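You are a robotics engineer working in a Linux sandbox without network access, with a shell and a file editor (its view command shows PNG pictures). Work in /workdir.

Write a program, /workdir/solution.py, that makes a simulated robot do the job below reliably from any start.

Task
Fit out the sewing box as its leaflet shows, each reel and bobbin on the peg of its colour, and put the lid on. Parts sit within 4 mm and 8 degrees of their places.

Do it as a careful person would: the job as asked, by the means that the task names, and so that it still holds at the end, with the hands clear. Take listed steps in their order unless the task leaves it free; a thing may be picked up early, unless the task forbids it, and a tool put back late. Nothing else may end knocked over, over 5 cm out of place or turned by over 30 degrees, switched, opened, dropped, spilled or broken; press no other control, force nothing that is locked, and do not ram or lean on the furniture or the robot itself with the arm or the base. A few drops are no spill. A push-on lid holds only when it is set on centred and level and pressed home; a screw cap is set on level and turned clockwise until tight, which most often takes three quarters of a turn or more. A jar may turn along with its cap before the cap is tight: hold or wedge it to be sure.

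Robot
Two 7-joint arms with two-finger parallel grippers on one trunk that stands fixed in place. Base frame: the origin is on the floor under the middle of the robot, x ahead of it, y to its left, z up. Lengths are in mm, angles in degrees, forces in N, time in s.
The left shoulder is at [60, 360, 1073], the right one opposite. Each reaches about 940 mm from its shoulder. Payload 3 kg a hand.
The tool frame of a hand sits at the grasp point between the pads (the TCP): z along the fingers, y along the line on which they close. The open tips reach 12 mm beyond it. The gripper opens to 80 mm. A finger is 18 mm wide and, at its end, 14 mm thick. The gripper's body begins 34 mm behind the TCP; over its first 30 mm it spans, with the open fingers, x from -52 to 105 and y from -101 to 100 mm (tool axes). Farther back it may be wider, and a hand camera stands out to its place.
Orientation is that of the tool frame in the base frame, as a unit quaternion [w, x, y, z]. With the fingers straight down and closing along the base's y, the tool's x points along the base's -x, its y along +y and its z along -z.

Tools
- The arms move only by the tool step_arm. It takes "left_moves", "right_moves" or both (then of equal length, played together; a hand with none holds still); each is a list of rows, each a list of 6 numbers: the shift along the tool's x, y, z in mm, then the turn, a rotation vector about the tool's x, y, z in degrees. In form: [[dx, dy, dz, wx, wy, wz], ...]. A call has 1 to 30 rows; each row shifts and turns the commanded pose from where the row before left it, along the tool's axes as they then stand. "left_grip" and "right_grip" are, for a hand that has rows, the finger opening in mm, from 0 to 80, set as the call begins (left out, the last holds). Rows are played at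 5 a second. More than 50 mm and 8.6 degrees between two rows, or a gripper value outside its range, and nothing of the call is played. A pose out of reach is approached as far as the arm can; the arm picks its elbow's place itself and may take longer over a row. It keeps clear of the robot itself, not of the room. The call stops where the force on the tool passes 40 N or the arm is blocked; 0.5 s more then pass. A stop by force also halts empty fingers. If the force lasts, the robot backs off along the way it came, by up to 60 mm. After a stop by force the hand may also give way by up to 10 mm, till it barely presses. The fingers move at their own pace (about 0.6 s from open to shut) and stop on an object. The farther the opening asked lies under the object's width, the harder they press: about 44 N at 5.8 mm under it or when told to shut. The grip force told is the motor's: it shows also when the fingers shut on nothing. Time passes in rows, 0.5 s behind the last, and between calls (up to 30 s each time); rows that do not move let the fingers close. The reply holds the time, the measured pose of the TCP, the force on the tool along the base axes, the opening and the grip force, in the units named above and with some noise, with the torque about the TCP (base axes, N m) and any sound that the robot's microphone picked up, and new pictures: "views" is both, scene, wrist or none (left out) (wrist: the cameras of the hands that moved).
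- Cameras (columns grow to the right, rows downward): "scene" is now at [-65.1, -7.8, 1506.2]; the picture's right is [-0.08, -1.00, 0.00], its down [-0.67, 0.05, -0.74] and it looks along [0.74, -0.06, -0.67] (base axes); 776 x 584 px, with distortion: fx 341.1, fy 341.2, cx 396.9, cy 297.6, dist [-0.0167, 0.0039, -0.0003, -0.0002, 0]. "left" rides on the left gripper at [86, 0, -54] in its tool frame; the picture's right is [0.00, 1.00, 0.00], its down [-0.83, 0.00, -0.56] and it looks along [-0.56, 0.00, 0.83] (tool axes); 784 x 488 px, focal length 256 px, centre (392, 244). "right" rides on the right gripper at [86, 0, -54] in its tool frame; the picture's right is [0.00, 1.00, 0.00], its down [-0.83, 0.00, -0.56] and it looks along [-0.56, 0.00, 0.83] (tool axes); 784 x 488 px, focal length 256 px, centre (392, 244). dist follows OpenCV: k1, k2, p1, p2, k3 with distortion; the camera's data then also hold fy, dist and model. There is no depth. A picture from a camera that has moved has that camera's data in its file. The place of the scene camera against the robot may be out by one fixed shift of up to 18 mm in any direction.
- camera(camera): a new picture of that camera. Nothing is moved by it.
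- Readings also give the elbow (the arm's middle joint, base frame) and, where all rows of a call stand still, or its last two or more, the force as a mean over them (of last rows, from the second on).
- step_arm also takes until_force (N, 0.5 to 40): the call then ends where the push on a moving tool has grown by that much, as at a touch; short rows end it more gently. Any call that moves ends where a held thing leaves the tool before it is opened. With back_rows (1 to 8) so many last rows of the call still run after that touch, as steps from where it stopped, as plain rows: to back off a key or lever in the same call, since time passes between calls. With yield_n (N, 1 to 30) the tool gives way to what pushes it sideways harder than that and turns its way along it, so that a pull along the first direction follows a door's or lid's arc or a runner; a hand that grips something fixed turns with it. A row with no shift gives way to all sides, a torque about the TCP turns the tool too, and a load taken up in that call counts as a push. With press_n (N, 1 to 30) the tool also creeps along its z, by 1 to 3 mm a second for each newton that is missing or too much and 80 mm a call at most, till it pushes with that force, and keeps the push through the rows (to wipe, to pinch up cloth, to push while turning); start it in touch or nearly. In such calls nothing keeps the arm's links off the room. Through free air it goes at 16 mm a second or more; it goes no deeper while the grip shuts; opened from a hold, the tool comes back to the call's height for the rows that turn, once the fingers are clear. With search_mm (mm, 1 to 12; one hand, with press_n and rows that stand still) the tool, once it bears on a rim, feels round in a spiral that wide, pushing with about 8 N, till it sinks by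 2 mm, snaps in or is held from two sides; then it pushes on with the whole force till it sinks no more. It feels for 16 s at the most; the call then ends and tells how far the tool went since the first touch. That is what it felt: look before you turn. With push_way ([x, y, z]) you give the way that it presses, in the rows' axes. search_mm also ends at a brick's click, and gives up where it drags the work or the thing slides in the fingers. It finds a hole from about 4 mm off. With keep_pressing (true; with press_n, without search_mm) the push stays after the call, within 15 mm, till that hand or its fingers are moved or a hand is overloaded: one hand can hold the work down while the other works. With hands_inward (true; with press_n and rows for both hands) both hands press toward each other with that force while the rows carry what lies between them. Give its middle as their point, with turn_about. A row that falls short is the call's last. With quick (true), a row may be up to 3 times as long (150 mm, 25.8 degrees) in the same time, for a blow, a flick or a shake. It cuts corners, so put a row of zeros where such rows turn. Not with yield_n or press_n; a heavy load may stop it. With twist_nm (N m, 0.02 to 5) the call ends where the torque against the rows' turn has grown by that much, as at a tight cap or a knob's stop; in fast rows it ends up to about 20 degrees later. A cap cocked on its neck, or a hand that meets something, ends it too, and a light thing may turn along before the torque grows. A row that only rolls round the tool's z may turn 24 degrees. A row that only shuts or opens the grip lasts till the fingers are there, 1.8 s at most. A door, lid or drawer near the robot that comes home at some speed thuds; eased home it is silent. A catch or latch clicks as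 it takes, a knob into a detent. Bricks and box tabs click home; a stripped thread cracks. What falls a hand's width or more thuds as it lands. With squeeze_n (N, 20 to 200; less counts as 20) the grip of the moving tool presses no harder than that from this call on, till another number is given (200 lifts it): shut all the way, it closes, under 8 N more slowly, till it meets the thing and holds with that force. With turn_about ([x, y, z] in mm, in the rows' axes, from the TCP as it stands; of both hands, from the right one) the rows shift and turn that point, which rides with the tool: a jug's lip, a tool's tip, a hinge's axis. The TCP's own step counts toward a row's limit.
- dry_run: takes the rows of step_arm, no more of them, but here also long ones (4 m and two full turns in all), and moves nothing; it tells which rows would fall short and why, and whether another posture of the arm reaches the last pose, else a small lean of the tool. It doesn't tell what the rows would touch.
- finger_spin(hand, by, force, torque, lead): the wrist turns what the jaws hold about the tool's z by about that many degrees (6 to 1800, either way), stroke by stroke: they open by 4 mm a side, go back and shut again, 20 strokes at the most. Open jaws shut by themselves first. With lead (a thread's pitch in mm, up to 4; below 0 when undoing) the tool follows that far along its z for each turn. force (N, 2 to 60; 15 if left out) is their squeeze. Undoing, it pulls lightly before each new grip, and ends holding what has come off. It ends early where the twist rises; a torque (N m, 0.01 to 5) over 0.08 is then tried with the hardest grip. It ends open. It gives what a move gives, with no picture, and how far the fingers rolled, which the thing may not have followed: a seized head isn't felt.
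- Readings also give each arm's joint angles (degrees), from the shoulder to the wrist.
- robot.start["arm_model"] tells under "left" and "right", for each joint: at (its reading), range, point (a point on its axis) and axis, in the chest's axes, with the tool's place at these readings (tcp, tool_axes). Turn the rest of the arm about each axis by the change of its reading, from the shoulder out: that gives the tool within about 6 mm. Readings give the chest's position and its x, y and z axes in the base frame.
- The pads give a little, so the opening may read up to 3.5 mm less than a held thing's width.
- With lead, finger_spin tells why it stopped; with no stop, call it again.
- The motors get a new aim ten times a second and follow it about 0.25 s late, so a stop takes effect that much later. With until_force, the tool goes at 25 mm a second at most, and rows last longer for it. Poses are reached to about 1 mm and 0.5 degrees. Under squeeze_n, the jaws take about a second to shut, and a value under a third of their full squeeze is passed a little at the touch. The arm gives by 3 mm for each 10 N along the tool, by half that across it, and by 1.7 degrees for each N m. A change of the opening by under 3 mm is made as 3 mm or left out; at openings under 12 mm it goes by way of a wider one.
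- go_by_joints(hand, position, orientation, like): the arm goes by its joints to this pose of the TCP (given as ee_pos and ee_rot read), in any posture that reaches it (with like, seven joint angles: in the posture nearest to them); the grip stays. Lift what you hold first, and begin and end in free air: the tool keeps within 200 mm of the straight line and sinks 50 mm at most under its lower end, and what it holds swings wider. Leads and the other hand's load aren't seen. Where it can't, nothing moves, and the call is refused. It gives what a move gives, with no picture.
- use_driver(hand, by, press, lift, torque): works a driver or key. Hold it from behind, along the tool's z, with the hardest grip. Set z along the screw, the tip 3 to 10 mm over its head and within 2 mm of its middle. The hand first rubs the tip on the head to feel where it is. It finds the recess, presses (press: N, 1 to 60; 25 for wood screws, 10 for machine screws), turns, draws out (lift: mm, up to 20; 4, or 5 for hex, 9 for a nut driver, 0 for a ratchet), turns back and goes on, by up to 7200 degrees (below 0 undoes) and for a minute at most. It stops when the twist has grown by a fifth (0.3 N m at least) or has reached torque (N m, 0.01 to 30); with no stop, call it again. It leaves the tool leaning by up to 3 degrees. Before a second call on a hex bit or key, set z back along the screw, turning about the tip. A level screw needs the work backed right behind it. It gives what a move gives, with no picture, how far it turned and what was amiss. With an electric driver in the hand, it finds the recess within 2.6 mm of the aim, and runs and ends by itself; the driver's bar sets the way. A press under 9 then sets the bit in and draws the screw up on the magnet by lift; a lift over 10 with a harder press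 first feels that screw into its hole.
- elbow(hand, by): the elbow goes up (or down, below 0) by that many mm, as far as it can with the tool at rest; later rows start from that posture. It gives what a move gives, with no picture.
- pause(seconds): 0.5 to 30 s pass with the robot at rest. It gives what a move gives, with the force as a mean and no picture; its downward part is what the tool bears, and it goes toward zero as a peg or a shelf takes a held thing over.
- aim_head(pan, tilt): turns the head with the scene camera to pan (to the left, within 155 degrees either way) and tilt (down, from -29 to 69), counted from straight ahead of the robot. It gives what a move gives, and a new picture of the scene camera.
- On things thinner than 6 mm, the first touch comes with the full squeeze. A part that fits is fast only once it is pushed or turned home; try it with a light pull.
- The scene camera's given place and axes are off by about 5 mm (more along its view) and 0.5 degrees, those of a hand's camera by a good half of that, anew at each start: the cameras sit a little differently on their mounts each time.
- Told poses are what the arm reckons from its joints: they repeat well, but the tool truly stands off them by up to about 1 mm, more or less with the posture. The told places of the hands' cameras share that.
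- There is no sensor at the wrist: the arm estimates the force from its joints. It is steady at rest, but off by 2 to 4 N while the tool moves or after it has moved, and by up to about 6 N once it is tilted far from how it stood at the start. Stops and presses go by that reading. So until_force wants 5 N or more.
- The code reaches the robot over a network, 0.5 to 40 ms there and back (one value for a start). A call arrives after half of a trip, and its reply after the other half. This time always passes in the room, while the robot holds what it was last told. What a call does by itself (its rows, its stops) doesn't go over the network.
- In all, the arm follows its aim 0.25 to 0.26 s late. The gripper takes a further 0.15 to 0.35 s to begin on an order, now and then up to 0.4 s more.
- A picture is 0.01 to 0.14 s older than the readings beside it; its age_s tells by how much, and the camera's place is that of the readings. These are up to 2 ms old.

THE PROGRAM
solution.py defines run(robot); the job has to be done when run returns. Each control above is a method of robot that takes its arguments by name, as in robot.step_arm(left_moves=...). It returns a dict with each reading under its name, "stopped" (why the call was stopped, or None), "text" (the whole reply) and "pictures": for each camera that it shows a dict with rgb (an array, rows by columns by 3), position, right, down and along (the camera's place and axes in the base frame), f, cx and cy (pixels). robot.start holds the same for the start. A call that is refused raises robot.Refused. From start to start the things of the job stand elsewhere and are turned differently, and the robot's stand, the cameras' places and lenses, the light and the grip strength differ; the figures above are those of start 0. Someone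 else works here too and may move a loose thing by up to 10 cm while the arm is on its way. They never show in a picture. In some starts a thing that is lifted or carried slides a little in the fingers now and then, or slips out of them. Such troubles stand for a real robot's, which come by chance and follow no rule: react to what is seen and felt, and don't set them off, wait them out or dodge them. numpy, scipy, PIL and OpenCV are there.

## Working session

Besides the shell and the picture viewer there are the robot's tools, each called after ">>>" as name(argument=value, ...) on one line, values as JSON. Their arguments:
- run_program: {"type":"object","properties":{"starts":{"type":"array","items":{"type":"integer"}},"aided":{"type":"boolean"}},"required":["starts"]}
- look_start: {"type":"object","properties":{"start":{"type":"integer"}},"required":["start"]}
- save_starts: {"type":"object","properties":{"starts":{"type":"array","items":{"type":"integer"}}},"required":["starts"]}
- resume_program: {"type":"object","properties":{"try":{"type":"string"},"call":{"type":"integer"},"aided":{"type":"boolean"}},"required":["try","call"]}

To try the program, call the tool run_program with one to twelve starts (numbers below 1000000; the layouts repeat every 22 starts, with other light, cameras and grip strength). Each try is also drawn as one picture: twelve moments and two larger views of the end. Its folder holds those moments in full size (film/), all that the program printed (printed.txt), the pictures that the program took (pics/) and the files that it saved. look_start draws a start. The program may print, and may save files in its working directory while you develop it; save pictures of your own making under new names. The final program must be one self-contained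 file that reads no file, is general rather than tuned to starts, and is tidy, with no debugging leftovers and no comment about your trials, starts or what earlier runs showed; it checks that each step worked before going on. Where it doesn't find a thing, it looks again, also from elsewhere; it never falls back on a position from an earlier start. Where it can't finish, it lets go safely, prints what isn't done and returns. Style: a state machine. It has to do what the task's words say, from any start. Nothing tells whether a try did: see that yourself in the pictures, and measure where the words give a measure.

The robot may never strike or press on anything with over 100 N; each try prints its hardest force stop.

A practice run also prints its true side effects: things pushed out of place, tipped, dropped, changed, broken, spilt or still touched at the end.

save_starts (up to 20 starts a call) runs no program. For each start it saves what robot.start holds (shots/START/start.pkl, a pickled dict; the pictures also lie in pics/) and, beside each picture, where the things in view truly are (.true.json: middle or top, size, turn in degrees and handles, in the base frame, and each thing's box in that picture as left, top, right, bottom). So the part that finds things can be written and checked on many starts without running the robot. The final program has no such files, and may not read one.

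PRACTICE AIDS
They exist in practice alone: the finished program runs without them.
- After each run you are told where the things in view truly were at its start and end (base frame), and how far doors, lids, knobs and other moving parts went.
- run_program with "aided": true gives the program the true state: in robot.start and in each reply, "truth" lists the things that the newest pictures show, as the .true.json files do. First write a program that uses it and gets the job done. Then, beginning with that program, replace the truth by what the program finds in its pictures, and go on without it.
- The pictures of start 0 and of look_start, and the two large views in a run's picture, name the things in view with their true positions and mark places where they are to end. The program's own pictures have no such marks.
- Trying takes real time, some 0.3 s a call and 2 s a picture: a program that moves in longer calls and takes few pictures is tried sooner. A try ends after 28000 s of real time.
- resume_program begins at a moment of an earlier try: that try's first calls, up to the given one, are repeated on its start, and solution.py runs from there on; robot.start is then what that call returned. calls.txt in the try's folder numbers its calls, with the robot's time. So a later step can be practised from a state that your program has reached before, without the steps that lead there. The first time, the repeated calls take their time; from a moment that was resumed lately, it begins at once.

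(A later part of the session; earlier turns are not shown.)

```bash
cd /workdir && cat src/p2_models.py src/p3_vision.py
```

```text
# ---------------------------------------------------------------- what the things look like

# Colours against the white of the table.
STUFF = {
    'table': (0.85, 0.85, 0.85), 'label': (0.92, 0.92, 0.9), 'finger': (0.65, 0.65, 0.66), 'pad': (0.21, 0.21, 0.21),
    'walnut': (0.39, 0.27, 0.18), 'beech': (0.76, 0.63, 0.47), 'felt': (0.33, 0.41, 0.41), 'rail': (0.3, 0.23, 0.18),
    'glass': (0.45, 0.44, 0.41), 'hole': (0.17, 0.13, 0.1), 'socket': (0.3, 0.24, 0.17), 'brass': (0.64, 0.5, 0.2),
    'red': (0.62, 0.21, 0.21), 'yellow': (0.78, 0.65, 0.2), 'green': (0.23, 0.44, 0.29), 'blue': (0.22, 0.33, 0.59),
    'purple': (0.42, 0.28, 0.54), 'orange': (0.75, 0.4, 0.19), 'teal': (0.19, 0.43, 0.44), 'pink': (0.85, 0.5, 0.66),
}
PEGS = {'red': 64.0, 'yellow': 32.0, 'green': -32.0, 'blue': -64.0}
FLOOR, WALL_TOP, LIP_TOP, BOARD, SOCKET = 8.0, 30.0, 35.0, 14.0, 10.0
SLOTS, SLOT_FLOOR = {'long divider': 34.0, 'first short divider': 0.0, 'second short divider': -34.0}, 4.0
INSIDE = (64.0, 113.2)
CROSS_X, GROOVE_Y, RACK_X, POST_Y = 13.6, 38.2, 44.0, 96.0


def box_solids():
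    ribs = [block((CROSS_X + k * 3.1, CROSS_X + k * 6.4), (s * 109, s * 113), (FLOOR, 28), 'beech')
            for s in (1, -1) for k in (1, -1)]
    ribs += [block((-64, -60), (s * GROOVE_Y + k * 3.1, s * GROOVE_Y + k * 6.4), (FLOOR, 28), 'beech')
             for s in (1, -1) for k in (1, -1)]
    return (frame((72, 121.5), INSIDE, (0, WALL_TOP), 'walnut')
            + frame((67.3, 116.4), (63.7, 112.7), (WALL_TOP, LIP_TOP), 'beech')
            + [block((-64, 64), (-113.2, 113.2), (0, FLOOR), 'felt')] + ribs)


def lid_solids():
    return frame((72, 121.5), (67, 116.4), (0, 54), 'walnut') + [
        block((-67, 67), (-116.4, 116.4), (51, 54.05), 'glass'),
        turned([(10, 54), (6, 64)], 'walnut'), turned([(11.5, 64.5), (11.5, 75), (9.5, 77.5)], 'walnut')]


def divider_solids(half, notches, notched, whole):
    def piece(ys, zs):
        return Solid(np.array([(x, np.clip(y, bevel - half, half - bevel), np.clip(z, 1 - bevel, 21 + bevel))
                               for x, y, z, bevel in itertools.product((-2.5, 2.5), ys, zs, (0, 1))]), 'beech')
    ends = [-half, *[n + s * 3.1 for n in notches for s in (-1, 1)], half]
    return [piece((-half, half), whole)] + [piece(ends[i:i + 2], notched) for i in range(0, len(ends), 2)]


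def holder_solids(filled):
    solids = [block((x + s * 2.7, x + s * 10.7), (-38, 38), (2, 11), 'rail') for x in SLOTS.values() for s in (1, -1)]
    if filled:
        solids += [block((x - 2.5, x + 2.5), (-half, half), (SLOT_FLOOR, SLOT_FLOOR + 22), 'beech')
                   for x, half in zip(SLOTS.values(), (112.5, 44, 44))]
    return solids


def rack_solids():
    solids = [block((-18.8, 18.8), (-111.8, 111.8), (1, BOARD), 'beech'),
              drum(8.5, BOARD, BOARD + 0.1, 'socket', y=-POST_Y),
              drum(9.4, BOARD, 27, 'beech', y=POST_Y), drum(6, 27, 41, 'beech', y=POST_Y),
              drum(4.6, BOARD, 44, 'walnut'), turned([(7.8, 44), (7.8, 57.5), (5.8, 60)], 'walnut')]
    for colour, y in PEGS.items():
        solids += [drum(14.6, BOARD, BOARD + 0.2, colour, y=y), turned([(3, BOARD), (3, 63), (1.8, 66)], 'beech', y=y)]
    return solids


def reel_solids(colour):
    return [turned([(11.5, 0), (12.2, 1), (11.9, 2.5)], 'beech'), drum(11.4, 2.5, 33.5, colour),
            turned([(11.9, 33.5), (12.2, 35), (11.5, 36)], 'beech'),
            drum(10.5, -0.05, 36.05, colour), drum(5, -0.1, 36.1, 'beech'), drum(3.6, -0.15, 36.15, 'hole')]


def bobbin_solids(colour):
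    return [drum(10, 0, 1.3, colour), drum(9.1, 1.3, 10.7, colour), drum(10, 10.7, 12, colour),
            drum(3.4, -0.1, 12.1, 'hole')]


@functools.cache
def hand_solids(opening):
    """The fingers, the body, the camera and the wrist in the tool frame."""
    solids = []
    for s in (1, -1):
        def prism(stuff, *levels):
            return Solid(np.array([(0.6 + k * half, s * (opening / 2 + y), z)
                                   for half, ys, z in levels for y in ys for k in (1, -1)]), stuff)
        solids += [prism('pad', (10.1, (0.2, 8.2), -5.8), (7.0, (-0.5, 10.0), 10.2)),
                   prism('finger', (10.1, (8.2, 13.2), -5.8), (7.0, (10.0, 14.8), 10.2)),
                   prism('finger', (10.1, (8.2, 13.7), -5.8), (10.9, (17.9, 24.5), -23.6)),
                   prism('finger', (10.9, (11.5, 24.5), -23.6), (9.5, (11.5, 25.0), -42)),
                   block((-9, 9), (s * opening / 2, s * (opening / 2 + 14.5)), (-6, 12), 'body')]
    body = [(s * x, y, z) for s in (1, -1) for y in (-102, 102) for x, z in ((21, -34), (31, -60), (31, -105))]
    camera = [(x, y, z) for y in (-14, 14) for x, z in ((72, -60), (90, -49), (111, -71), (93, -85), (30, -105))]
    return solids + [Solid(np.array(body, float), 'body'), Solid(np.array(camera, float), 'body'),
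                     block((-52, -28), (-16, 16), (-84, -44), 'body'), drum(46, -220, -105, 'body')]


def catalogue():
    shapes = {
        'box': box_solids(), 'lid': lid_solids(), 'rack': rack_solids(), 'holder': holder_solids(True),
        'long divider': divider_solids(112.5, (-GROOVE_Y, GROOVE_Y), (11, 22), (0, 11)),
        'first short divider': divider_solids(44, (-33.5,), (0, 11.5), (11.5, 22)),
        'second short divider': divider_solids(44, (-33.5,), (0, 11.5), (11.5, 22)),
        'needle case': [drum(7.3, 0, 33.4, 'purple'), drum(8, 33.4, 37.3, 'brass'),
                        turned([(7.8, 37.3), (7.9, 50), (6.8, 53), (3.9, 55), (1, 55.7)], 'purple')],
        'thimble': [drum(9.5, 0, 2, 'brass'), turned([(9, 2), (8.6, 14), (7.8, 19), (6.4, 22)], 'brass'),
                    drum(6.5, -0.1, 0, 'hole')],
        'pincushion': [drum(26.5, 0, 9.5, 'beech'),
                       turned([(25.5, 9.5), (26, 17), (24.8, 26), (20.5, 32), (6, 35.5)], 'orange')],
        'tape measure': [turned([(24, 0), (25.6, 2), (25.6, 18), (24, 20)], 'teal'), drum(16, 20, 20.1, 'label'),
                         block((-28, -25), (-4, 4), (6, 14), 'finger')],
        'button tin': [drum(25.5, 0, 16, 'pink'), turned([(27, 16), (27, 25.5), (25.5, 27)], 'pink')],
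    }
    for colour in PEGS:
        shapes[colour + ' reel'], shapes[colour + ' bobbin'] = reel_solids(colour), bobbin_solids(colour)
    return shapes


class Thing:
    """Solids at a pose. The turns about its y axis are those at which it can lie on a level surface."""

    def __init__(self, name, solids, at=None):
        self.name, self.solids, self.pose = name, solids, at
        self.round = name.split()[-1] not in ('box', 'lid', 'rack', 'holder', 'divider')
        self.sided, self.reversible = name in ('rack', 'holder'), name.endswith(('reel', 'bobbin'))
        self.turns = (0, 90, 180) if self.round else {'rack': (0, 104, -104), 'lid': (0,)}.get(name, (0, 90, -90, 180))
        telling = {solid.stuff for solid in solids} - {'beech', 'label', 'hole', 'socket', 'finger', 'rail', 'glass'}
        self.marks = telling - {'walnut', 'brass'} or telling or {'beech'}
        corners = np.vstack([solid.corners for solid in solids])
        self.size, self.centre = np.ptp(corners, axis=0), (corners.min(0) + corners.max(0)) / 2
        self.girths = np.array([np.delete(self.size, axis).max() for axis in range(3)])

    def at(self, T):
        twin = copy.copy(self)
        twin.pose = T
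        return twin

    @property
    def place(self):
        return apply(self.pose, self.centre)

    @property
    def upright(self):
        return lean_of(self.pose) < 12

    def skin(self):
        return thinned(np.vstack([solid.skin() for solid in self.solids]), 2.5)

    def corners(self):
        return apply(self.pose, np.vstack([solid.corners for solid in self.solids]))

    def squashed(self, share):
        """The thing as it looks when pinched along its y axis to this share of its width."""
        scale = (share ** -0.2, share, 1)
        return Thing(self.name, [Solid(solid.corners * scale, solid.stuff) for solid in self.solids], self.pose)

    def rest(self, turn, level):
        """The pose, centred over the origin, in which the thing lies on this level once turned about its y axis."""
        turned_over = self.at(screw([0, 0, 0, 0, turn, 0]))
        return pose(*-turned_over.place[:2], level - turned_over.corners()[:, 2].min()) @ turned_over.pose

    def leans(self, turn):
        """Further turns about its y axis, 0 first, from which it falls back to this one."""
        length, _, height = np.ptp(self.at(self.rest(turn, 0)).corners(), axis=0)
        return max(np.degrees(np.arctan2(length, height)) - 12, 0) * np.array([0, -0.4, 0.4, -0.7, 0.7, -1, 1])

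    def flipped(self, axis):
        """The pose after half a turn about one of its own axes."""
        return self.pose @ screw([0, 0, 0, *180 * np.eye(3)[axis]], self.centre)

    def squared(self):
        """A pose in which it is all the same, but has its y axis level if it is round, and is up if it can be."""
        at = self.flipped(1) if self.reversible and self.pose[2, 2] < 0 else self.pose
        return at @ pose(yaw=np.degrees(np.arctan2(-at[2, 1], -at[2, 0]))) if self.round and at[2, 2] < 0.99 else at

    def levelled(self):
        """The pose once it is tipped onto the nearest of the sides that it can rest on."""
        at = self.squared()
        side = max((self.rest(turn, 0)[2, :3] for turn in self.turns), key=at[2, :3].dot)
        tip = Rotation.align_vectors([0, 0, 1], at[:3, :3] @ side)[0].as_rotvec(degrees=True)
        return screw([0, 0, 0, *tip], self.place) @ at

    def leeway(self, level):
        """How far it can be from a rough pose, as rows of shift and turn. If level, it cannot tip."""
        axes = self.pose[:3, :3].T
        turns = np.eye(3)[2:] * 200 / self.size.max() if level else axes * 200 / self.girths[:, None]
        return np.block([[axes * (2 + self.size[:, None] / 40), 0 * axes], [0 * turns, np.clip(turns, -8, 8)]])

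    def freedoms(self, shift, rise=0.0, lean=0.0):
        """How the thing can be out of place, as rows of shift and turn."""
        spin = 0.0 if self.round and abs(self.pose[2, 2]) > 0.97 else min(shift * 60 / self.size.max(), 8)
        rows = np.diag([shift, shift, rise, lean, lean, spin])
        return rows[rows.any(1)]


# ---------------------------------------------------------------- seeing

def hue_and_saturation(rgb):
    a, b = (2 * rgb[..., 0] - rgb[..., 1] - rgb[..., 2]) / 6 ** 0.5, (rgb[..., 1] - rgb[..., 2]) / 2 ** 0.5
    return np.degrees(np.arctan2(b, a)), np.hypot(a, b) / (rgb.mean(-1) + 0.02)


def colourful(stuff):
    return np.ptp(STUFF[stuff]) > 0.1


class View:
    """A picture with the pose of its camera, in colours against the white of the table.

    Unless that white is roughly known from an earlier view, the picture has to show mostly table.
    """

    def __init__(self, picture, camera, hand, white=None):
        self.camera, self.hand, self.memo = camera, hand, {}
        self.focal, self.middle = picture['f'], np.array([picture['cx'], picture['cy']]) - 0.5
        rgb = picture['rgb'].astype(np.float32)
        self.size = np.array(rgb.shape[1::-1])
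        rays = self.rays(np.mgrid[:self.size[1]:6, :self.size[0]:6][::-1].reshape(2, -1).T)
        ground = rgb[::6, ::6].reshape(-1, 3)[rays[:, 2] < -0.3]
        if white is None:
            white = np.median(ground[ground.sum(1) >= np.percentile(ground.sum(1), 75)], axis=0)
        ground = ground[ground.sum(1) > 0.4 * white.sum()]
        for tolerance in (0.15, 0.08):
            level = ground / white
            plain = ground[np.ptp(level, axis=1) < tolerance * level.mean(1)]
            if len(plain) > 30:
                white = np.median(plain[plain.sum(1) >= np.median(plain.sum(1))], axis=0)
        self.white, self.image = white, rgb / white

    def project(self, points):
        seen = apply(inverse(self.camera), points)
        depth = np.maximum(seen[..., 2:], 1e-3)
        return seen[..., :2] / depth * self.focal + self.middle

    def rays(self, pixels):
        rays = np.c_[(pixels - self.middle) / self.focal, np.ones(len(pixels))] @ self.camera[:3, :3].T
        return rays / norm(rays)[:, None]

    def shows(self, pixels, border=3):
        return ((pixels > border) & (pixels < self.size - 1 - border)).all(-1)

    def colours(self, pixels, image=None):
        """The picture's values at a two-dimensional array of pixels."""
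        grid = np.clip(pixels, -1e4, 1e4).astype(np.float32)
        return cv2.remap(self.image if image is None else image, grid[..., 0], grid[..., 1], cv2.INTER_LINEAR,
                         borderMode=cv2.BORDER_REPLICATE)

    def cast(self, pixels, things):
        """At each pixel the stuff of the foremost solid of the things, its number (-1: the table) and its range."""
        rays, stuff = self.rays(pixels), []
        foremost, reach = np.full(len(rays), -1), np.full(len(rays), np.inf)
        for thing in things:
            eye, local = apply(inverse(thing.pose), self.camera[:3, 3]), rays @ thing.pose[:3, :3]
            for solid in thing.solids:
                if solid.stuff != 'body' and (solid.stuff != 'glass' or thing is things[0]):
                    t = solid.hit(eye, local)
                    foremost[t < reach] = len(stuff)
                    reach = np.minimum(t, reach)
                    stuff.append(solid.stuff)
        return np.array([*stuff, 'table'])[foremost], foremost, reach

    def beside(self, thing, others):
        return [other for other in (self.hand, *others) if other.name != thing.name]


class Outline:
    """Points on the visible outline of a thing's solids in one view, with the colour step expected across each."""

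    def __init__(self, view, thing, others, spacing=3.0):
        self.view = view
        eye = apply(inverse(thing.pose), view.camera[:3, 3])
        points, ways, owners = [], [], []
        for index, solid in enumerate(s for s in thing.solids if s.stuff != 'body'):
            a, b = solid.outline(eye)
            ends = np.r_[0, np.cumsum(norm(b - a) * view.focal / np.maximum(norm((a + b) / 2 - eye), 50))]
            at = np.arange(spacing / 2, ends[-1], spacing)
            edge = np.searchsorted(ends, at) - 1
            points.append(a[edge] + (b - a)[edge] * ((at - ends[edge]) / np.diff(ends)[edge])[:, None])
            ways.append(np.c_[(b - a)[edge] / norm(b - a)[edge, None], solid.centre - points[-1]])
            owners.append(np.full(len(at), index))
        points, ways, owners = apply(thing.pose, np.vstack(points)), np.vstack(ways), np.concatenate(owners)
        pixels = view.project(points)
        keep = view.shows(pixels)
        points, ways, owners, pixels = points[keep], ways[keep], owners[keep], pixels[keep]
        along = view.project(points + 0.1 * ways[:, :3] @ thing.pose[:3, :3].T) - pixels
        inward = view.project(points + 0.01 * ways[:, 3:] @ thing.pose[:3, :3].T) - pixels
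        normals = along[:, ::-1] * (1, -1) / (norm(along)[:, None] + 1e-12)
        normals *= np.where((normals * inward).sum(1) > 0, -1, 1)[:, None]

        scene = [thing, *view.beside(thing, others)]
        sides = view.cast(np.vstack([pixels - 0.8 * normals, pixels + 0.8 * normals]), scene)
        stuff, foremost, reach = (side.reshape(2, -1) for side in sides)
        hidden = (foremost[1] > owners.max(initial=0)) & (reach[1] < norm(points - view.camera[:3, 3]) - 5)
        keep = (foremost[0] == owners) & (stuff[0] != stuff[1]) & ~hidden
        self.points, self.pixels, self.normals = points[keep], pixels[keep], normals[keep]
        self.stuff = stuff[:, keep]
        self.gauges = np.array([gauge(*pair) for pair in self.stuff.T]).reshape(-1, 3)

    def __len__(self):
        return len(self.points)

    def steps(self, offsets):
        """The colour step found at these offsets along each normal, as a share of the expected one."""
        lines = self.pixels[:, None] + offsets[:, None] * self.normals[:, None]
        inner, outer = (self.view.colours(lines + s * self.normals[:, None]) for s in (-1, 1))
        light = (inner + outer).mean((1, 2)) / [np.mean(STUFF[a]) + np.mean(STUFF[b]) for a, b in self.stuff.T]
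        jump = (inner - outer) / np.clip(light, 0.6, 1.3)[:, None, None]
        steps = np.einsum('nsc,nc->ns', jump, self.gauges)
        unsigned = (self.stuff[0] == 'finger') & (self.stuff[1] != 'pad')
        steps[unsigned] = norm(jump[unsigned]) / 0.4
        return steps

    def rates(self, motions):
        """How far each point moves along its normal, in pixels, for each of these small motions."""
        return np.array([((self.view.project(apply(T, self.points)) - self.pixels) * self.normals).sum(1)
                         for T in motions]).T


@functools.cache
def gauge(inner, outer):
    """The weights of red, green and blue that best tell two stuffs apart, whatever their shading."""
    a, b = np.array(STUFF[inner]), np.array(STUFF[outer])
    weights = np.linalg.solve(0.004 * np.eye(3) + 0.04 * (np.outer(a, a) + np.outer(b, b)), a - b)
    return weights / (weights @ (a - b))


STEP = 0.5            # pixels between the samples across an edge
SMALL = 0.01          # the share of a freedom by which its effect is tried


def best_motion(outlines, motions, span):
    """The amounts of the given small motions (each of its own scale) that bring the outlines onto edges.

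    Searches about span scales wide, narrowing a cloud of guesses on ever sharper edges, then fits to a
    fraction of a pixel. Gives the amounts and the share of the outline that lies on an edge.
    """
    rates = np.vstack([outline.rates(motions) for outline in outlines]) / SMALL
    reach = int(min(60, 3 + 1.5 * span * np.percentile(norm(rates), 80)) / STEP)
    offsets = np.arange(-reach, reach + 1) * STEP
    steps = np.vstack([outline.steps(offsets) for outline in outlines])
    rows = np.arange(len(steps))
    strength = np.tanh(2 * np.maximum(steps, 0)) ** 2
    amounts, spread = np.zeros(rates.shape[1]), np.eye(rates.shape[1]) * span ** 2
    dice = np.random.default_rng(0)
    for _ in range(8):
        blur = 0.25 * np.median(np.sqrt(np.einsum('ni,ij,nj->n', rates, spread, rates)))
        if blur < 0.15:
            break
        soft = ndimage.gaussian_filter1d(strength, blur / STEP, axis=1, mode='constant')
        cloud = np.vstack([amounts, dice.multivariate_normal(amounts, spread, 400)])
        some = rows[::len(rows) // 700 + 1]
        index = np.clip(np.rint(cloud @ rates[some].T / STEP).astype(int) + reach, 0, 2 * reach)
        best = cloud[np.argsort(-soft[some, index].sum(1))[:30]]
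        amounts, spread = best[:8].mean(0), 0.15 * spread + 0.85 * np.cov(best.T).reshape(spread.shape)
    for window in (2.0, 1.5, 1.0, 1.0):
        expected = rates @ amounts
        peak = np.clip((np.maximum(steps, 0) * np.exp(-0.5 * ((offsets - expected[:, None]) / (1.5 * window)) ** 2))
                       .argmax(1), 2, 2 * reach - 2)
        for _ in range(2):
            peak = np.clip(peak + np.array([steps[rows, peak + k] for k in (-1, 0, 1)]).argmax(0) - 1, 2, 2 * reach - 2)
        low, mid, high = (steps[rows, peak + k] for k in (-2, 0, 2))
        found = offsets[peak] + np.clip(STEP * (high - low) / np.maximum(2 * mid - low - high, 1e-3), -0.5, 0.5)
        weight = strength[rows, peak] / (1 + ((found - expected) / (0.6 * window)) ** 2) ** 2
        normal = rates.T @ (rates * weight[:, None]) / 4
        amounts = np.linalg.solve(normal + np.eye(len(amounts)), rates.T @ (weight * found) / 4)
    miss = found - rates @ amounts
    return amounts, np.mean((np.abs(miss) < 1.3) & (mid > 0.2))


def fit(thing, views, others, freedoms, span=1.0, pivot=None):
    """Moves the thing within its freedoms (rows of shift and turn) till its outline matches the views.

    Gives the share of the outline that is seen, 0 if too little of it is in view.
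    """
    freedoms, support = np.array(freedoms, float), 0.0
    for width in (span, 0.25 * span, 0.0):
        outlines = [o for o in (Outline(view, thing, others) for view in views) if len(o)]
        if sum(map(len, outlines)) < 12:
            return 0.0
        about = thing.place if pivot is None else pivot
        motions = [screw(SMALL * freedom, about) for freedom in freedoms]
        amounts, support = best_motion(outlines, motions, width)
        thing.pose = screw(amounts @ freedoms, about) @ thing.pose
    return support


def favours(colours, stuff, rival):
    """Which of the colours speak for the stuff against the rival. Where the table is expected, anything may lie."""
    if stuff == 'table':
        return ~favours(colours, rival, stuff)
    nearer = (colours - np.add(STUFF[stuff], STUFF[rival]) / 2) @ gauge(stuff, rival) > 0
    hues, own_hue = hue_and_saturation(colours)[0], hue_and_saturation(np.array(STUFF[stuff]))[0]
    return nearer & (abs(wrap(hues - own_hue)) < 35) if rival == 'table' and colourful(stuff) else nearer


def presence(thing, views, others, rivals=()):
    """Of the pixels that would differ with the rivals in the thing's stead, the share that shows the thing.

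    Slivers no wider than the blur do not count.
    """
    votes = []
    for view in views:
        corners = view.project(np.vstack([each.corners() for each in (thing, *rivals)]))
        low, high = np.clip([corners.min(0), corners.max(0)], 0, view.size - 1)
        pixels = np.stack(np.meshgrid(*np.linspace(low, high, 44).T), -1).reshape(-1, 2)
        own, rival = (view.cast(pixels, [*scene, *view.beside(thing, others)])[0] for scene in ([thing], rivals))
        blur = np.ones(np.rint(2.5 * 44 / np.maximum(high - low, 5)[::-1]).astype(int).clip(1))
        colours = view.colours(pixels[None])[0]
        for a, b in set(zip(own, rival)):
            if a != b and 'glass' not in (a, b):
                patch = ndimage.binary_opening(((own == a) & (rival == b)).reshape(44, 44), blur)
                votes += list(favours(colours[patch.ravel()], a, b))
    return (sum(votes) + 2) / (len(votes) + 4)
```

```bash
cd /workdir && cat src/p4_finding.py src/p5_arm.py
```

```text
# ---------------------------------------------------------------- finding things

CELL, CORNER, CELLS = 2.5, np.array([440.0, -640.0]), (256, 500)


def likeness(view, stuff):
    """For each pixel, how well its colour suits the stuff."""
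    if stuff not in view.memo:
        if 'hue' not in view.memo:
            view.memo['hue'] = hue_and_saturation(cv2.GaussianBlur(view.image, (0, 0), 0.7))
        hue, saturation = view.memo['hue']
        own_hue, own_saturation = map(float, hue_and_saturation(np.array(STUFF[stuff])))
        misfit = ((wrap(hue - own_hue) / (5 + 1.5 / own_saturation)) ** 2
                  + (np.log(saturation / own_saturation + 1e-3) / 0.4) ** 2)
        view.memo[stuff] = (255 * np.exp(-0.5 * misfit)).astype(np.uint8)
    return view.memo[stuff]


def unhidden(view):
    """The pixels that the hand leaves free."""
    if 'free' not in view.memo:
        free = np.full(view.size[::-1], 255, np.uint8)
        for solid in view.hand.solids:
            if solid.stuff != 'body':
                corners = view.project(apply(view.hand.pose, solid.corners))
                cv2.fillConvexPoly(free, cv2.convexHull(corners.astype(np.int32)), 0)
        free[-20:] = 0
        view.memo['free'] = cv2.erode(free, np.ones((5, 5)))
    return view.memo['free']


def on_plane(view, image, height):
    """A picture of the view as it falls on the level plane at this height, and how far each cell is from the eye."""
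    lens = np.array([[view.focal, 0, view.middle[0]], [0, view.focal, view.middle[1]], [0, 0, 1]])
    plane = inverse(view.camera)[:3] @ [[0, CELL, CORNER[0]], [CELL, 0, CORNER[1]], [0, 0, height], [0, 0, 1]]
    row, column = (np.arange(cells, dtype=np.float32) for cells in CELLS)
    x, y, depth = (a * column + b * row[:, None] + c for a, b, c in plane.tolist())
    image = cv2.warpPerspective(image, lens @ plane, CELLS[::-1], flags=cv2.WARP_INVERSE_MAP + cv2.INTER_LINEAR)
    return image, np.where(depth > 20, np.sqrt(x * x + y * y + depth * depth), np.inf)


def plan_view(views, stuff, height):
    """A map of the level plane at this height: how much the views agree that the stuff is there."""
    total, weights = np.zeros((2, *CELLS), np.float32)
    for view in views:
        image, distance = on_plane(view, cv2.merge([likeness(view, stuff), unhidden(view)]), height)
        weight = (image[..., 1] == 255) / (distance ** 2 + 200.0 ** 2)
        total += weight * image[..., 0]
        weights += weight
    return total / np.maximum(weights, 1e-12) / 255


def stencils(thing, rest):
    """Level cuts through the larger solids of a standing thing: their stuff, their height, and their shape
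    less its surround."""
    size = int(max(norm(apply(rest, solid.corners)[:, :2]).max() for solid in thing.solids) / CELL) + 8
    grid = np.mgrid[-size:size + 1, -size:size + 1].transpose(1, 2, 0) * CELL + 0.01
    layers = {}
    for solid in thing.solids:
        heights = apply(rest, solid.corners)[:, 2]
        for share in (0.2, 0.8) if np.ptp(heights) > 9 else (0.8,):
            level = heights.min() + share * np.ptp(heights)
            cut = solid.distance(apply(inverse(rest), np.dstack([grid, np.full(grid.shape[:2], level)]))) < 0
            if solid.stuff in thing.marks and cut.sum() * CELL ** 2 > 100:
                key = (solid.stuff, round(level / 3) * 3)
                layers[key] = layers.get(key, False) | cut
    for (stuff, level), mask in layers.items():
        mask = mask.astype(np.uint8)
        ring = cv2.dilate(mask, np.ones((9, 9))) - cv2.dilate(mask, np.ones((3, 3)))
        yield stuff, level, (mask / mask.sum() - ring / ring.sum()).astype(np.float32)


def guesses(thing, views, rest):
    """The poses where the colours suit the thing as it stands on a level surface, the best first."""
    yaws = [0] if thing.round else np.arange(0, 360 if thing.sided else 180, min(600 / thing.size.max(), 15))
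    best, best_yaw = np.full(CELLS, -1.0, np.float32), np.zeros(CELLS)
    layers = [(plan_view(views, stuff, level), stencil) for stuff, level, stencil in stencils(thing, rest)]
    for yaw in yaws:
        score = 0
        for plan, stencil in layers:
            middle = (len(stencil) - 1) / 2
            stencil = cv2.warpAffine(stencil, cv2.getRotationMatrix2D((middle, middle), float(yaw), 1), stencil.shape)
            score += cv2.filter2D(plan, -1, stencil, borderType=cv2.BORDER_CONSTANT) / len(layers)
        best_yaw[score > best] = yaw
        best = np.maximum(best, score)
    peaks = np.argwhere((best == cv2.dilate(best, np.ones((9, 9)))) & (best > 0.08))
    peaks = peaks[np.argsort(-best[tuple(peaks.T)])[:30]]
    return [pose(*(CORNER + CELL * peak), 0, best_yaw[tuple(peak)]) @ rest for peak in peaks]


def gap(points, things):
    """The least distance from the points to the things' solids; below 0 inside them."""
    least = np.inf
    for thing in things:
        local = apply(inverse(thing.pose), points)
        for solid in thing.solids:
            near = local[norm(local - solid.centre) < solid.radius + min(max(least, 0), 40)]
            if len(near):
                least = min(least, solid.distance(near).min())
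    return least


def overlaps(thing, others):
    core = np.vstack([(solid.centre + solid.corners) / 2 for solid in thing.solids])
    return gap(apply(thing.pose, core), [other for other in others if other is not thing]) < 0.5


def nearest_views(views, point, count=4):
    def free(view):
        pixel = view.project(point)
        return view.shows(pixel, 8) and unhidden(view)[int(pixel[1]), int(pixel[0])]
    return sorted(filter(free, views), key=lambda view: norm(view.camera[:3, 3] - point))[:count]


def right_way_round(thing, views, others, axes, freedoms):
    """Of the thing's pose and those after half a turn about these axes, the one that the views bear out."""
    best = thing
    for axis in axes:
        rival = thing.at(thing.flipped(axis))
        fit(rival, views, others, freedoms)
        if presence(rival, views, others, [best]) > 0.5:
            best = rival
    return best.pose


def search(thing, views, others, table):
    """Looks in the views for the thing, standing on the table.

    Gives how well it is seen at the best place, from 0 to 1, and its pose there.
    """
    trials = (thing.at(at) for at in guesses(thing, views, thing.rest(0, table)))
    best = (0.0, thing)
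    for count, trial in enumerate(trial for trial in trials if not overlaps(trial, others)):
        if count >= (3 if best[0] > 0.7 else 10):
            break
        near = nearest_views(views, trial.place)
        score = (fit(trial, near, others, trial.freedoms(5)) + presence(trial, near, others)) / 2
        if score > best[0] and not overlaps(trial, others):
            best = (score, trial)
    score, trial = best
    if thing.round or not score:
        return score, trial.pose
    return score, right_way_round(trial, nearest_views(views, trial.place), others, [2], trial.freedoms(2))


def tab_heading(tape, views):
    """The turn about the tape measure's axis from where its tab is thought to be to where it is seen."""
    turns = np.arange(-180, 180, 2)
    outward = -np.c_[np.cos(np.radians(turns)), np.sin(np.radians(turns)), np.zeros(len(turns))]
    points = apply(tape.pose, 26.5 * outward[:, None] + [(0, 0, z) for z in (8, 10, 12)])
    total, weights = np.zeros(len(turns)), np.full(len(turns), 0.05)
    for view in views:
        pixels, toward = view.project(points), view.camera[:3, 3] - points[:, 1]
        facing = (toward * (outward @ tape.pose[:3, :3].T)).sum(1) / norm(toward)
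        in_sight = (view.colours(pixels, unhidden(view)).min(1) == 255) & view.shows(pixels[:, 1])
        weight = np.maximum(facing - 0.3, 0) * in_sight
        total += weight * np.clip(1 - hue_and_saturation(view.colours(pixels))[1] / 0.4, 0, 1).mean(1)
        weights += weight
    grey = ndimage.gaussian_filter1d(total / weights, 3, mode='wrap')
    return turns[grey.argmax()] if grey.max() > 0.25 else 0


# ---------------------------------------------------------------- finding a part that has fallen

LAYERS = np.arange(0, 112, 4)       # heights over the table at which a fallen part is looked for


class Coat:
    """Points spread over the outside of a thing, about its centre, where it shows one of its main colours."""

    def __init__(self, thing):
        points, normals, stuffs = [], [], []
        for solid in thing.solids:
            skin = solid.skin(1.5)
            faces = solid.planes[(skin @ solid.planes[:, :3].T + solid.planes[:, 3]).argmax(1), :3]
            bare = np.min([other.distance(skin + 0.02 * faces) for other in thing.solids], axis=0) > 0
            points += list(skin[bare] - thing.centre)
            normals += list(faces[bare])
            stuffs += [solid.stuff] * bare.sum()
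        self.stuffs = [stuff for stuff, count in collections.Counter(stuffs).most_common()
                       if count > 0.36 * len(stuffs) and colourful(stuff)]
        some = np.random.default_rng(0).choice(np.flatnonzero(np.isin(stuffs, self.stuffs)), 300, replace=False)
        self.points, self.normals = np.array(points)[some], np.array(normals)[some]
        self.kinds = np.array([self.stuffs.index(stuffs[k]) for k in some])

    def match(self, clues, turns, places):
        """How much of what speaks for the thing it covers in each of these poses, less what speaks against it."""
        axes, total = turns.as_matrix().transpose(0, 2, 1), 0
        points, normals = self.points @ axes + places[:, None], self.normals @ axes
        for view, image in clues.items():
            toward = view.camera[:3, 3] - points
            distance, seen = norm(toward), view.colours(view.project(points), image)
            area = np.maximum((toward * normals).sum(-1), 0) / distance * (distance < seen[..., 0] + 2)
            total += (area * seen[:, np.arange(len(self.kinds)), 1 + self.kinds]).mean(1)
        return 4 * total / max(len(clues), 3)


def clues_in(view, stuffs, width, others):
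    """For each pixel, how far the eye gets there, and whether it speaks for or against each stuff of a lost thing.

    A colour says little where known things account for it, and nothing over areas much wider than the thing.
    """
    pixels = np.mgrid[:view.size[1]:2, :view.size[0]:2][::-1].reshape(2, -1).T + 0.5
    known, _, reach = (values.reshape(view.size[::-1] // 2) for values in view.cast(pixels, [view.hand, *others]))
    shown = [(likeness(view, stuff) > 15).astype(np.uint8) for stuff in stuffs]
    (hue, saturation), light, accounted = view.memo['hue'], view.image.sum(-1), False
    for stuff in filter(colourful, set(known.flat)):
        own_hue, own_saturation = hue_and_saturation(np.array(STUFF[stuff]))
        expected = ndimage.maximum_filter(known == stuff, 3).repeat(2, 0).repeat(2, 1)
        accounted |= (expected & (abs(wrap(hue - own_hue)) < 20) & (saturation < 1.6 * own_saturation)
                      & (light < 1.8 * sum(STUFF[stuff])))
    holes = cv2.morphologyEx(np.max(shown, axis=0), cv2.MORPH_BLACKHAT, np.ones((11, 11)))
    layers = [np.minimum(reach, 2000).repeat(2, 0).repeat(2, 1) * (unhidden(view) > 0)]
    for own in shown:
        wide = cv2.morphologyEx(cv2.dilate(own, np.ones((5, 5))), cv2.MORPH_OPEN, np.ones((2 * int(width) + 7,) * 2))
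        layers.append(np.where(own, np.where(accounted, 0.25, 1) * (1 - wide), holes - 1.0))
    return np.dstack(layers).astype(np.float32)


def likely_points(clues, table):
    """Points over the table at which the clues of the views agree, and how much they do."""
    total, weights = np.zeros((2, len(LAYERS), *CELLS), np.float32)
    for (view, image), (k, height) in itertools.product(clues.items(), enumerate(table + LAYERS)):
        seen, distance = on_plane(view, image, height)
        weight = (distance < seen[..., 0] + 3) * np.minimum(250 / distance, 1) ** 2
        total[k] += weight * np.minimum(seen[..., 1], 2 * seen[..., 1])
        weights[k] += weight
    volume = ndimage.gaussian_filter(np.maximum(total, 0) / (weights + 1.5), 1)
    cells = np.argwhere(volume > 0.04)
    return np.c_[CORNER + CELL * cells[:, 1:], table + LAYERS[cells[:, 0]]], volume[tuple(cells.T)]


def hunches(thing, coat, clues, points, odds, table):
    """Three unlike poses about these points in which the thing best fits the clues, each with its merit.

    Poses are drawn at random, and the best of them are jolted ever more gently, each keeping what helps it.
    """
    def merits_of(turns, places):
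        heights = turns.as_matrix()[:, 2] @ coat.points.T + places[:, 2:] - table
        return coat.match(clues, turns, places) + 0.03 * np.minimum(heights.min(1), 0) - 0.001 * heights.mean(1)

    dice, drawn, kept, brood = np.random.default_rng(0), 1500, 20, 12
    turns = Rotation.from_euler('yz', np.c_[dice.choice(thing.turns, drawn), dice.uniform(0, 360, drawn)], degrees=True)
    turns = Rotation.from_rotvec(dice.normal(size=(drawn, 3)) * dice.choice([0.02, 0.1, 0.4], (drawn, 1))) * turns
    places = dice.choice(points, drawn, p=odds / odds.sum()) - turns.apply(0.8 * dice.choice(coat.points, drawn))
    best = np.argsort(-merits_of(turns, places))[:kept]
    for scale in np.geomspace(5, 0.8, 20):
        jolts = scale * dice.normal(size=(kept * brood, 6)) * (dice.random((kept * brood, 6)) < 0.5)
        jolts[::brood], parents = 0, best.repeat(brood)
        turns = turns[parents] * Rotation.from_rotvec(2 * jolts[:, 3:] / thing.girths)
        places = places[parents] + jolts[:, :3]
        merits = merits_of(turns, places)
        best = merits.reshape(kept, brood).argmax(1) + brood * np.arange(kept)
    found = []
    for k in best[np.argsort(-merits[best])]:
        trial = thing.at(screw([*places[k], *turns[k].as_rotvec(degrees=True)]) @ pose(*-thing.centre))
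        axis = 2 if thing.round else 0
        if all(norm(trial.place - other.place) > 4 or abs(trial.pose[:3, axis] @ other.pose[:3, axis]) < 0.95
               for _, other in found):
            found.append((merits[k], trial))
    return found[:3]


def borne(thing, others, table):
    """Tells whether the table or one of the others is just under the thing."""
    points = apply(pose(z=-3) @ thing.pose, thing.skin)
    return points[:, 2].min() < table + 2 or gap(points, others) < 1


def hunt(thing, views, others, table):
    """Looks in the views for the thing, lying any way and on anything, most of all near where it was last.

    Gives how well it is seen at the best place, from 0 to 1, and its pose there.
    """
    coat, best = Coat(thing), (0.0, thing.pose)
    clues = {view: clues_in(view, coat.stuffs, np.median(thing.size), others) for view in views}
    points, agreement = likely_points(clues, table)
    odds = (agreement / (100 + norm((points - thing.place)[:, :2]))) ** 2 / (60 + points[:, 2] - table)
    axes = [] if thing.reversible else [1] if thing.round else [0, 1, 2] if thing.name in SLOTS else [2]
    for _ in range(4):
        if best[0] > 0.8 or not odds.any():
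            break
        spot = points[odds.argmax()]
        near, about = nearest_views(views, spot, 5), norm((points - spot)[:, :2]) < 30 + 0.2 * thing.size.max()
        found = hunches(thing, coat, {view: clues[view] for view in near}, points, odds ** 2 * about, table)
        odds = odds * ~about
        for (merit, hunch), level in itertools.product(found, (False, True)):
            trial = thing.at(hunch.levelled() if level else hunch.pose)
            if fit(trial, near, others, trial.leeway(level)) > 0.3:
                trial.pose = right_way_round(trial, near, others, axes, trial.leeway(level) / 3)
                score = (fit(trial, near, others, trial.leeway(level) / 2) + presence(trial, near, others)) / 2
                score -= 0.3 * max(0.5 - merit, 0) + 0.02 * (not level) + 0.2 * (not borne(trial, others, table))
                best = max(best, (score, trial.squared()), key=first)
    return best


# ---------------------------------------------------------------- the arms

DOWN = np.diag([-1.0, 1.0, -1.0, 1.0])
STILL = [0.0] * 6
REACH = 716.0
POSTURE = [0.0, 15.0, 0.0, 120.0, 0.0, 55.0, 0.0]


def tool_pose(point, yaw, tilt):
    """The fingers point down and lean by the tilt toward the heading yaw; a positive tilt lowers the camera."""
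    return pose(*point, yaw) @ screw([0, 0, 0, 0, -tilt, 0]) @ DOWN


def angles_of(tools):
    """The yaw and the tilt of tool poses."""
    across, way = tools[..., :3, 1], tools[..., :3, 2]
    return (np.degrees(np.arctan2(-across[..., 0], across[..., 1])),
            np.degrees(np.arctan2(way[..., 0] * across[..., 1] - way[..., 1] * across[..., 0], -way[..., 2])))


def raised(T, height):
    return pose(z=height) @ T


def camera_pose(picture):
    T = np.eye(4)
    T[:3, :3] = Rotation.from_matrix(np.array([picture['right'], picture['down'], picture['along']]).T).as_matrix()
    T[:3, 3] = picture['position']
    return T


class Hindered(Exception):
    """Something has stopped the arm on its way."""


class Arm:
    """An arm with its camera. In the offering poses its fingers lie level, one over the other."""

    def __init__(self, robot, side):
        self.robot, self.side, self.sign = robot, side, 1 if side == 'left' else -1
        self.shoulder = np.array([60.0, 360.0 * self.sign, 1073.0])
        self.home = tool_pose((650, 430 * self.sign, 1020), 0, 0)
        level = pose(620, 0, 1000, -57 * self.sign) @ screw([0, 0, 0, 0, 90, 0])
        self.offers = [level @ pose(yaw=roll) for roll in (90, -90)]
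        self.read(robot.start)
        self.aim, self.shunned, self.white = self.pose.copy(), [], None
        self.mount = self.told_mount = inverse(self.pose) @ camera_pose(robot.start['pictures'][side])

    def read(self, reply):
        self.pose = pose(*reply[self.side + '_ee_pos'])
        self.pose[:3, :3] = Rotation.from_quat(np.roll(reply[self.side + '_ee_rot'], -1)).as_matrix()
        self.opening, self.joints = reply[self.side + '_opening'], reply[self.side + '_joint angles']
        self.stopped, self.short = reply.get('stopped'), 'out of reach' in reply['text']

    def stretch(self, tools):
        """How far from the shoulder the wrist has to go."""
        way = tools[..., :3, 2]
        wrist = tools[..., :3, 3] - 207 * way - self.shoulder
        along = (wrist * way).sum(-1)
        return np.hypot(along, np.sqrt(norm(wrist) ** 2 - along ** 2) - 88)

    def bearing(self, points):
        offset = points - self.shoulder
        return np.degrees(np.arctan2(offset[..., 1], offset[..., 0]))

    def twist(self, tools):
        """How far the last joint has to stand from the middle of its range."""
        return wrap(angles_of(tools)[0] - self.bearing(tools[..., :3, 3]) + 45 * self.sign)

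    def strain(self, tools):
        """The cost of coming down to these poses: infinite where the arm cannot, high near those that have failed."""
        stretch = np.maximum(self.stretch(tools), self.stretch(raised(tools, 110)))
        twist, tilt = np.abs(self.twist(tools)), angles_of(tools)[1]
        costs = np.maximum(stretch - 695, 0) ** 2 / 70 + twist / 200 + ((tilt + 8) / 31) ** 2 + 30 * abs(tools[:, 2, 1])
        for tool in self.shunned:
            costs += 8 * np.exp(-(((tools - tool) * (2, 2, 2, 0.03)) ** 2).sum((1, 2)))
        return np.where((stretch < REACH) & (twist < 145 - 2.5 * np.maximum(abs(tilt + 7.5) - 37.5, 0)), costs, np.inf)

    def drawn_in(self, tool, stretch=REACH - 8):
        """The pose moved toward the shoulder as far as it takes to need no more than this stretch."""
        while self.stretch(tool) > stretch:
            tool = pose(*0.005 * (self.shoulder - tool[:3, 3])[:2]) @ tool
        return tool

    def path(self, goal):
        """Poses from here to the goal that stay within reach and turn the wrist the way it can go."""
        ends = np.array([self.pose, goal])
        points, tilts, twists = ends[:, :3, 3], angles_of(ends)[1], self.twist(ends)
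        count = int(max(norm(points[1] - points[0]) / 20, np.ptp(tilts) / 5, np.ptp(twists) / 5)) + 1
        poses = []
        for share in np.arange(1, count) / count:
            point, tilt, twist = (a + share * (b - a) for a, b in (points, tilts, twists))
            tool = tool_pose(point, twist + self.bearing(point) - 45 * self.sign, tilt)
            poses.append(self.drawn_in(tool, max(REACH - 8, *self.stretch(ends))))
        return np.array([self.pose, *poses, goal])

    def step(self, rows, opening=None, **options):
        options[self.side + '_moves'] = rows
        if opening is not None:
            options[self.side + '_grip'] = float(np.clip(opening, 0, 80))
        reply = self.robot.step_arm(**options)
        self.read(reply)
        for row in rows:
            self.aim = self.aim @ screw(row)
        miss = inverse(self.aim) @ self.pose
        trust = 1.0 if self.stopped or self.short else 0.25
        self.aim = self.aim @ screw(trust * np.r_[miss[:3, 3], rotation_of(miss)])
        return reply

    def follow(self, poses, stride=25.0, **options):
        """Goes through the poses in straight lines. Tells whether nothing stopped the arm."""
        rows, at = [], self.aim
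        for goal in poses:
            turn, shift = rotation_of(inverse(at) @ goal), goal[:3, 3] - at[:3, 3]
            count = int(max(norm(shift) / stride, norm(turn) / 7)) + 1
            for k in range(count):
                axes = (at @ screw([0, 0, 0, *(turn * k / count)]))[:3, :3]
                rows.append((np.r_[shift @ axes, turn] / count).tolist())
            at = goal
        rows.append(STILL)
        for k in range(0, len(rows), 30):
            self.step(rows[k:k + 30], **options)
            if self.stopped:
                return False
        if self.short and norm(self.pose[:3, 3] - at[:3, 3]) > 3:
            raise Hindered
        return True

    def swing(self, goal):
        """Goes by the joints to the goal, in a posture far from their limits. Tells whether it got there."""
        orientation = np.roll(Rotation.from_matrix(goal[:3, :3]).as_quat(), 1)
        with contextlib.suppress(self.robot.Refused):
            self.read(self.robot.go_by_joints(hand=self.side, position=goal[:3, 3].tolist(),
                                              orientation=orientation.tolist(), like=POSTURE))
            self.aim = self.pose.copy()
        return norm(self.pose[:3, 3] - goal[:3, 3]) < 5

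    def roll_over(self):
        """Rolls the wrist by half a turn, the way that it has room to."""
        quarter = pose(yaw=90 * self.sign * np.sign(self.joints[6] + 45.01))
        return self.follow([self.pose @ quarter, self.pose @ quarter @ quarter])

    def reach_out(self, offer):
        """Goes from home to an offering pose, if need be by way of the other one. Tells whether it got there."""
        self.swing(self.home)
        return self.swing(offer) or self.swing(offer @ pose(yaw=180)) and self.roll_over()

    def withdraw(self):
        """Goes home from an offering pose."""
        if not (self.swing(self.home) or self.roll_over() and self.swing(self.home)):
            raise Hindered

    def hand(self, name='hand'):
        return Thing(name, hand_solids(round(self.opening)), self.pose.copy())

    def grip(self, opening, **options):
        self.step([STILL] * 6, opening, **options)

    def look(self):
        picture = self.step([STILL], views='wrist')['pictures'][self.side]
        self.pose[:3, :3] = camera_pose(picture)[:3, :3] @ self.told_mount[:3, :3].T
        view = View(picture, self.pose @ self.mount, self.hand(), self.white)
        self.white = view.white if self.white is None else self.white
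        return view

    def calibrate(self, views):
        """Finds how the camera sits on the hand from the open fingers in its views, and corrects these."""
        hand = Thing('hand', hand_solids(80), pose(z=5000))
        copies = [copy.copy(view) for view in views]
        for view in copies:
            view.camera, view.hand = hand.pose @ self.mount, hand
        if fit(hand, copies, [], np.diag([3, 3, 3, 0.2, 0.2, 0.2]), 1.5, copies[0].camera[:3, 3]) > 0.3:
            self.mount = inverse(hand.pose) @ copies[0].camera
        for view in views:
            view.camera = view.hand.pose @ self.mount
```

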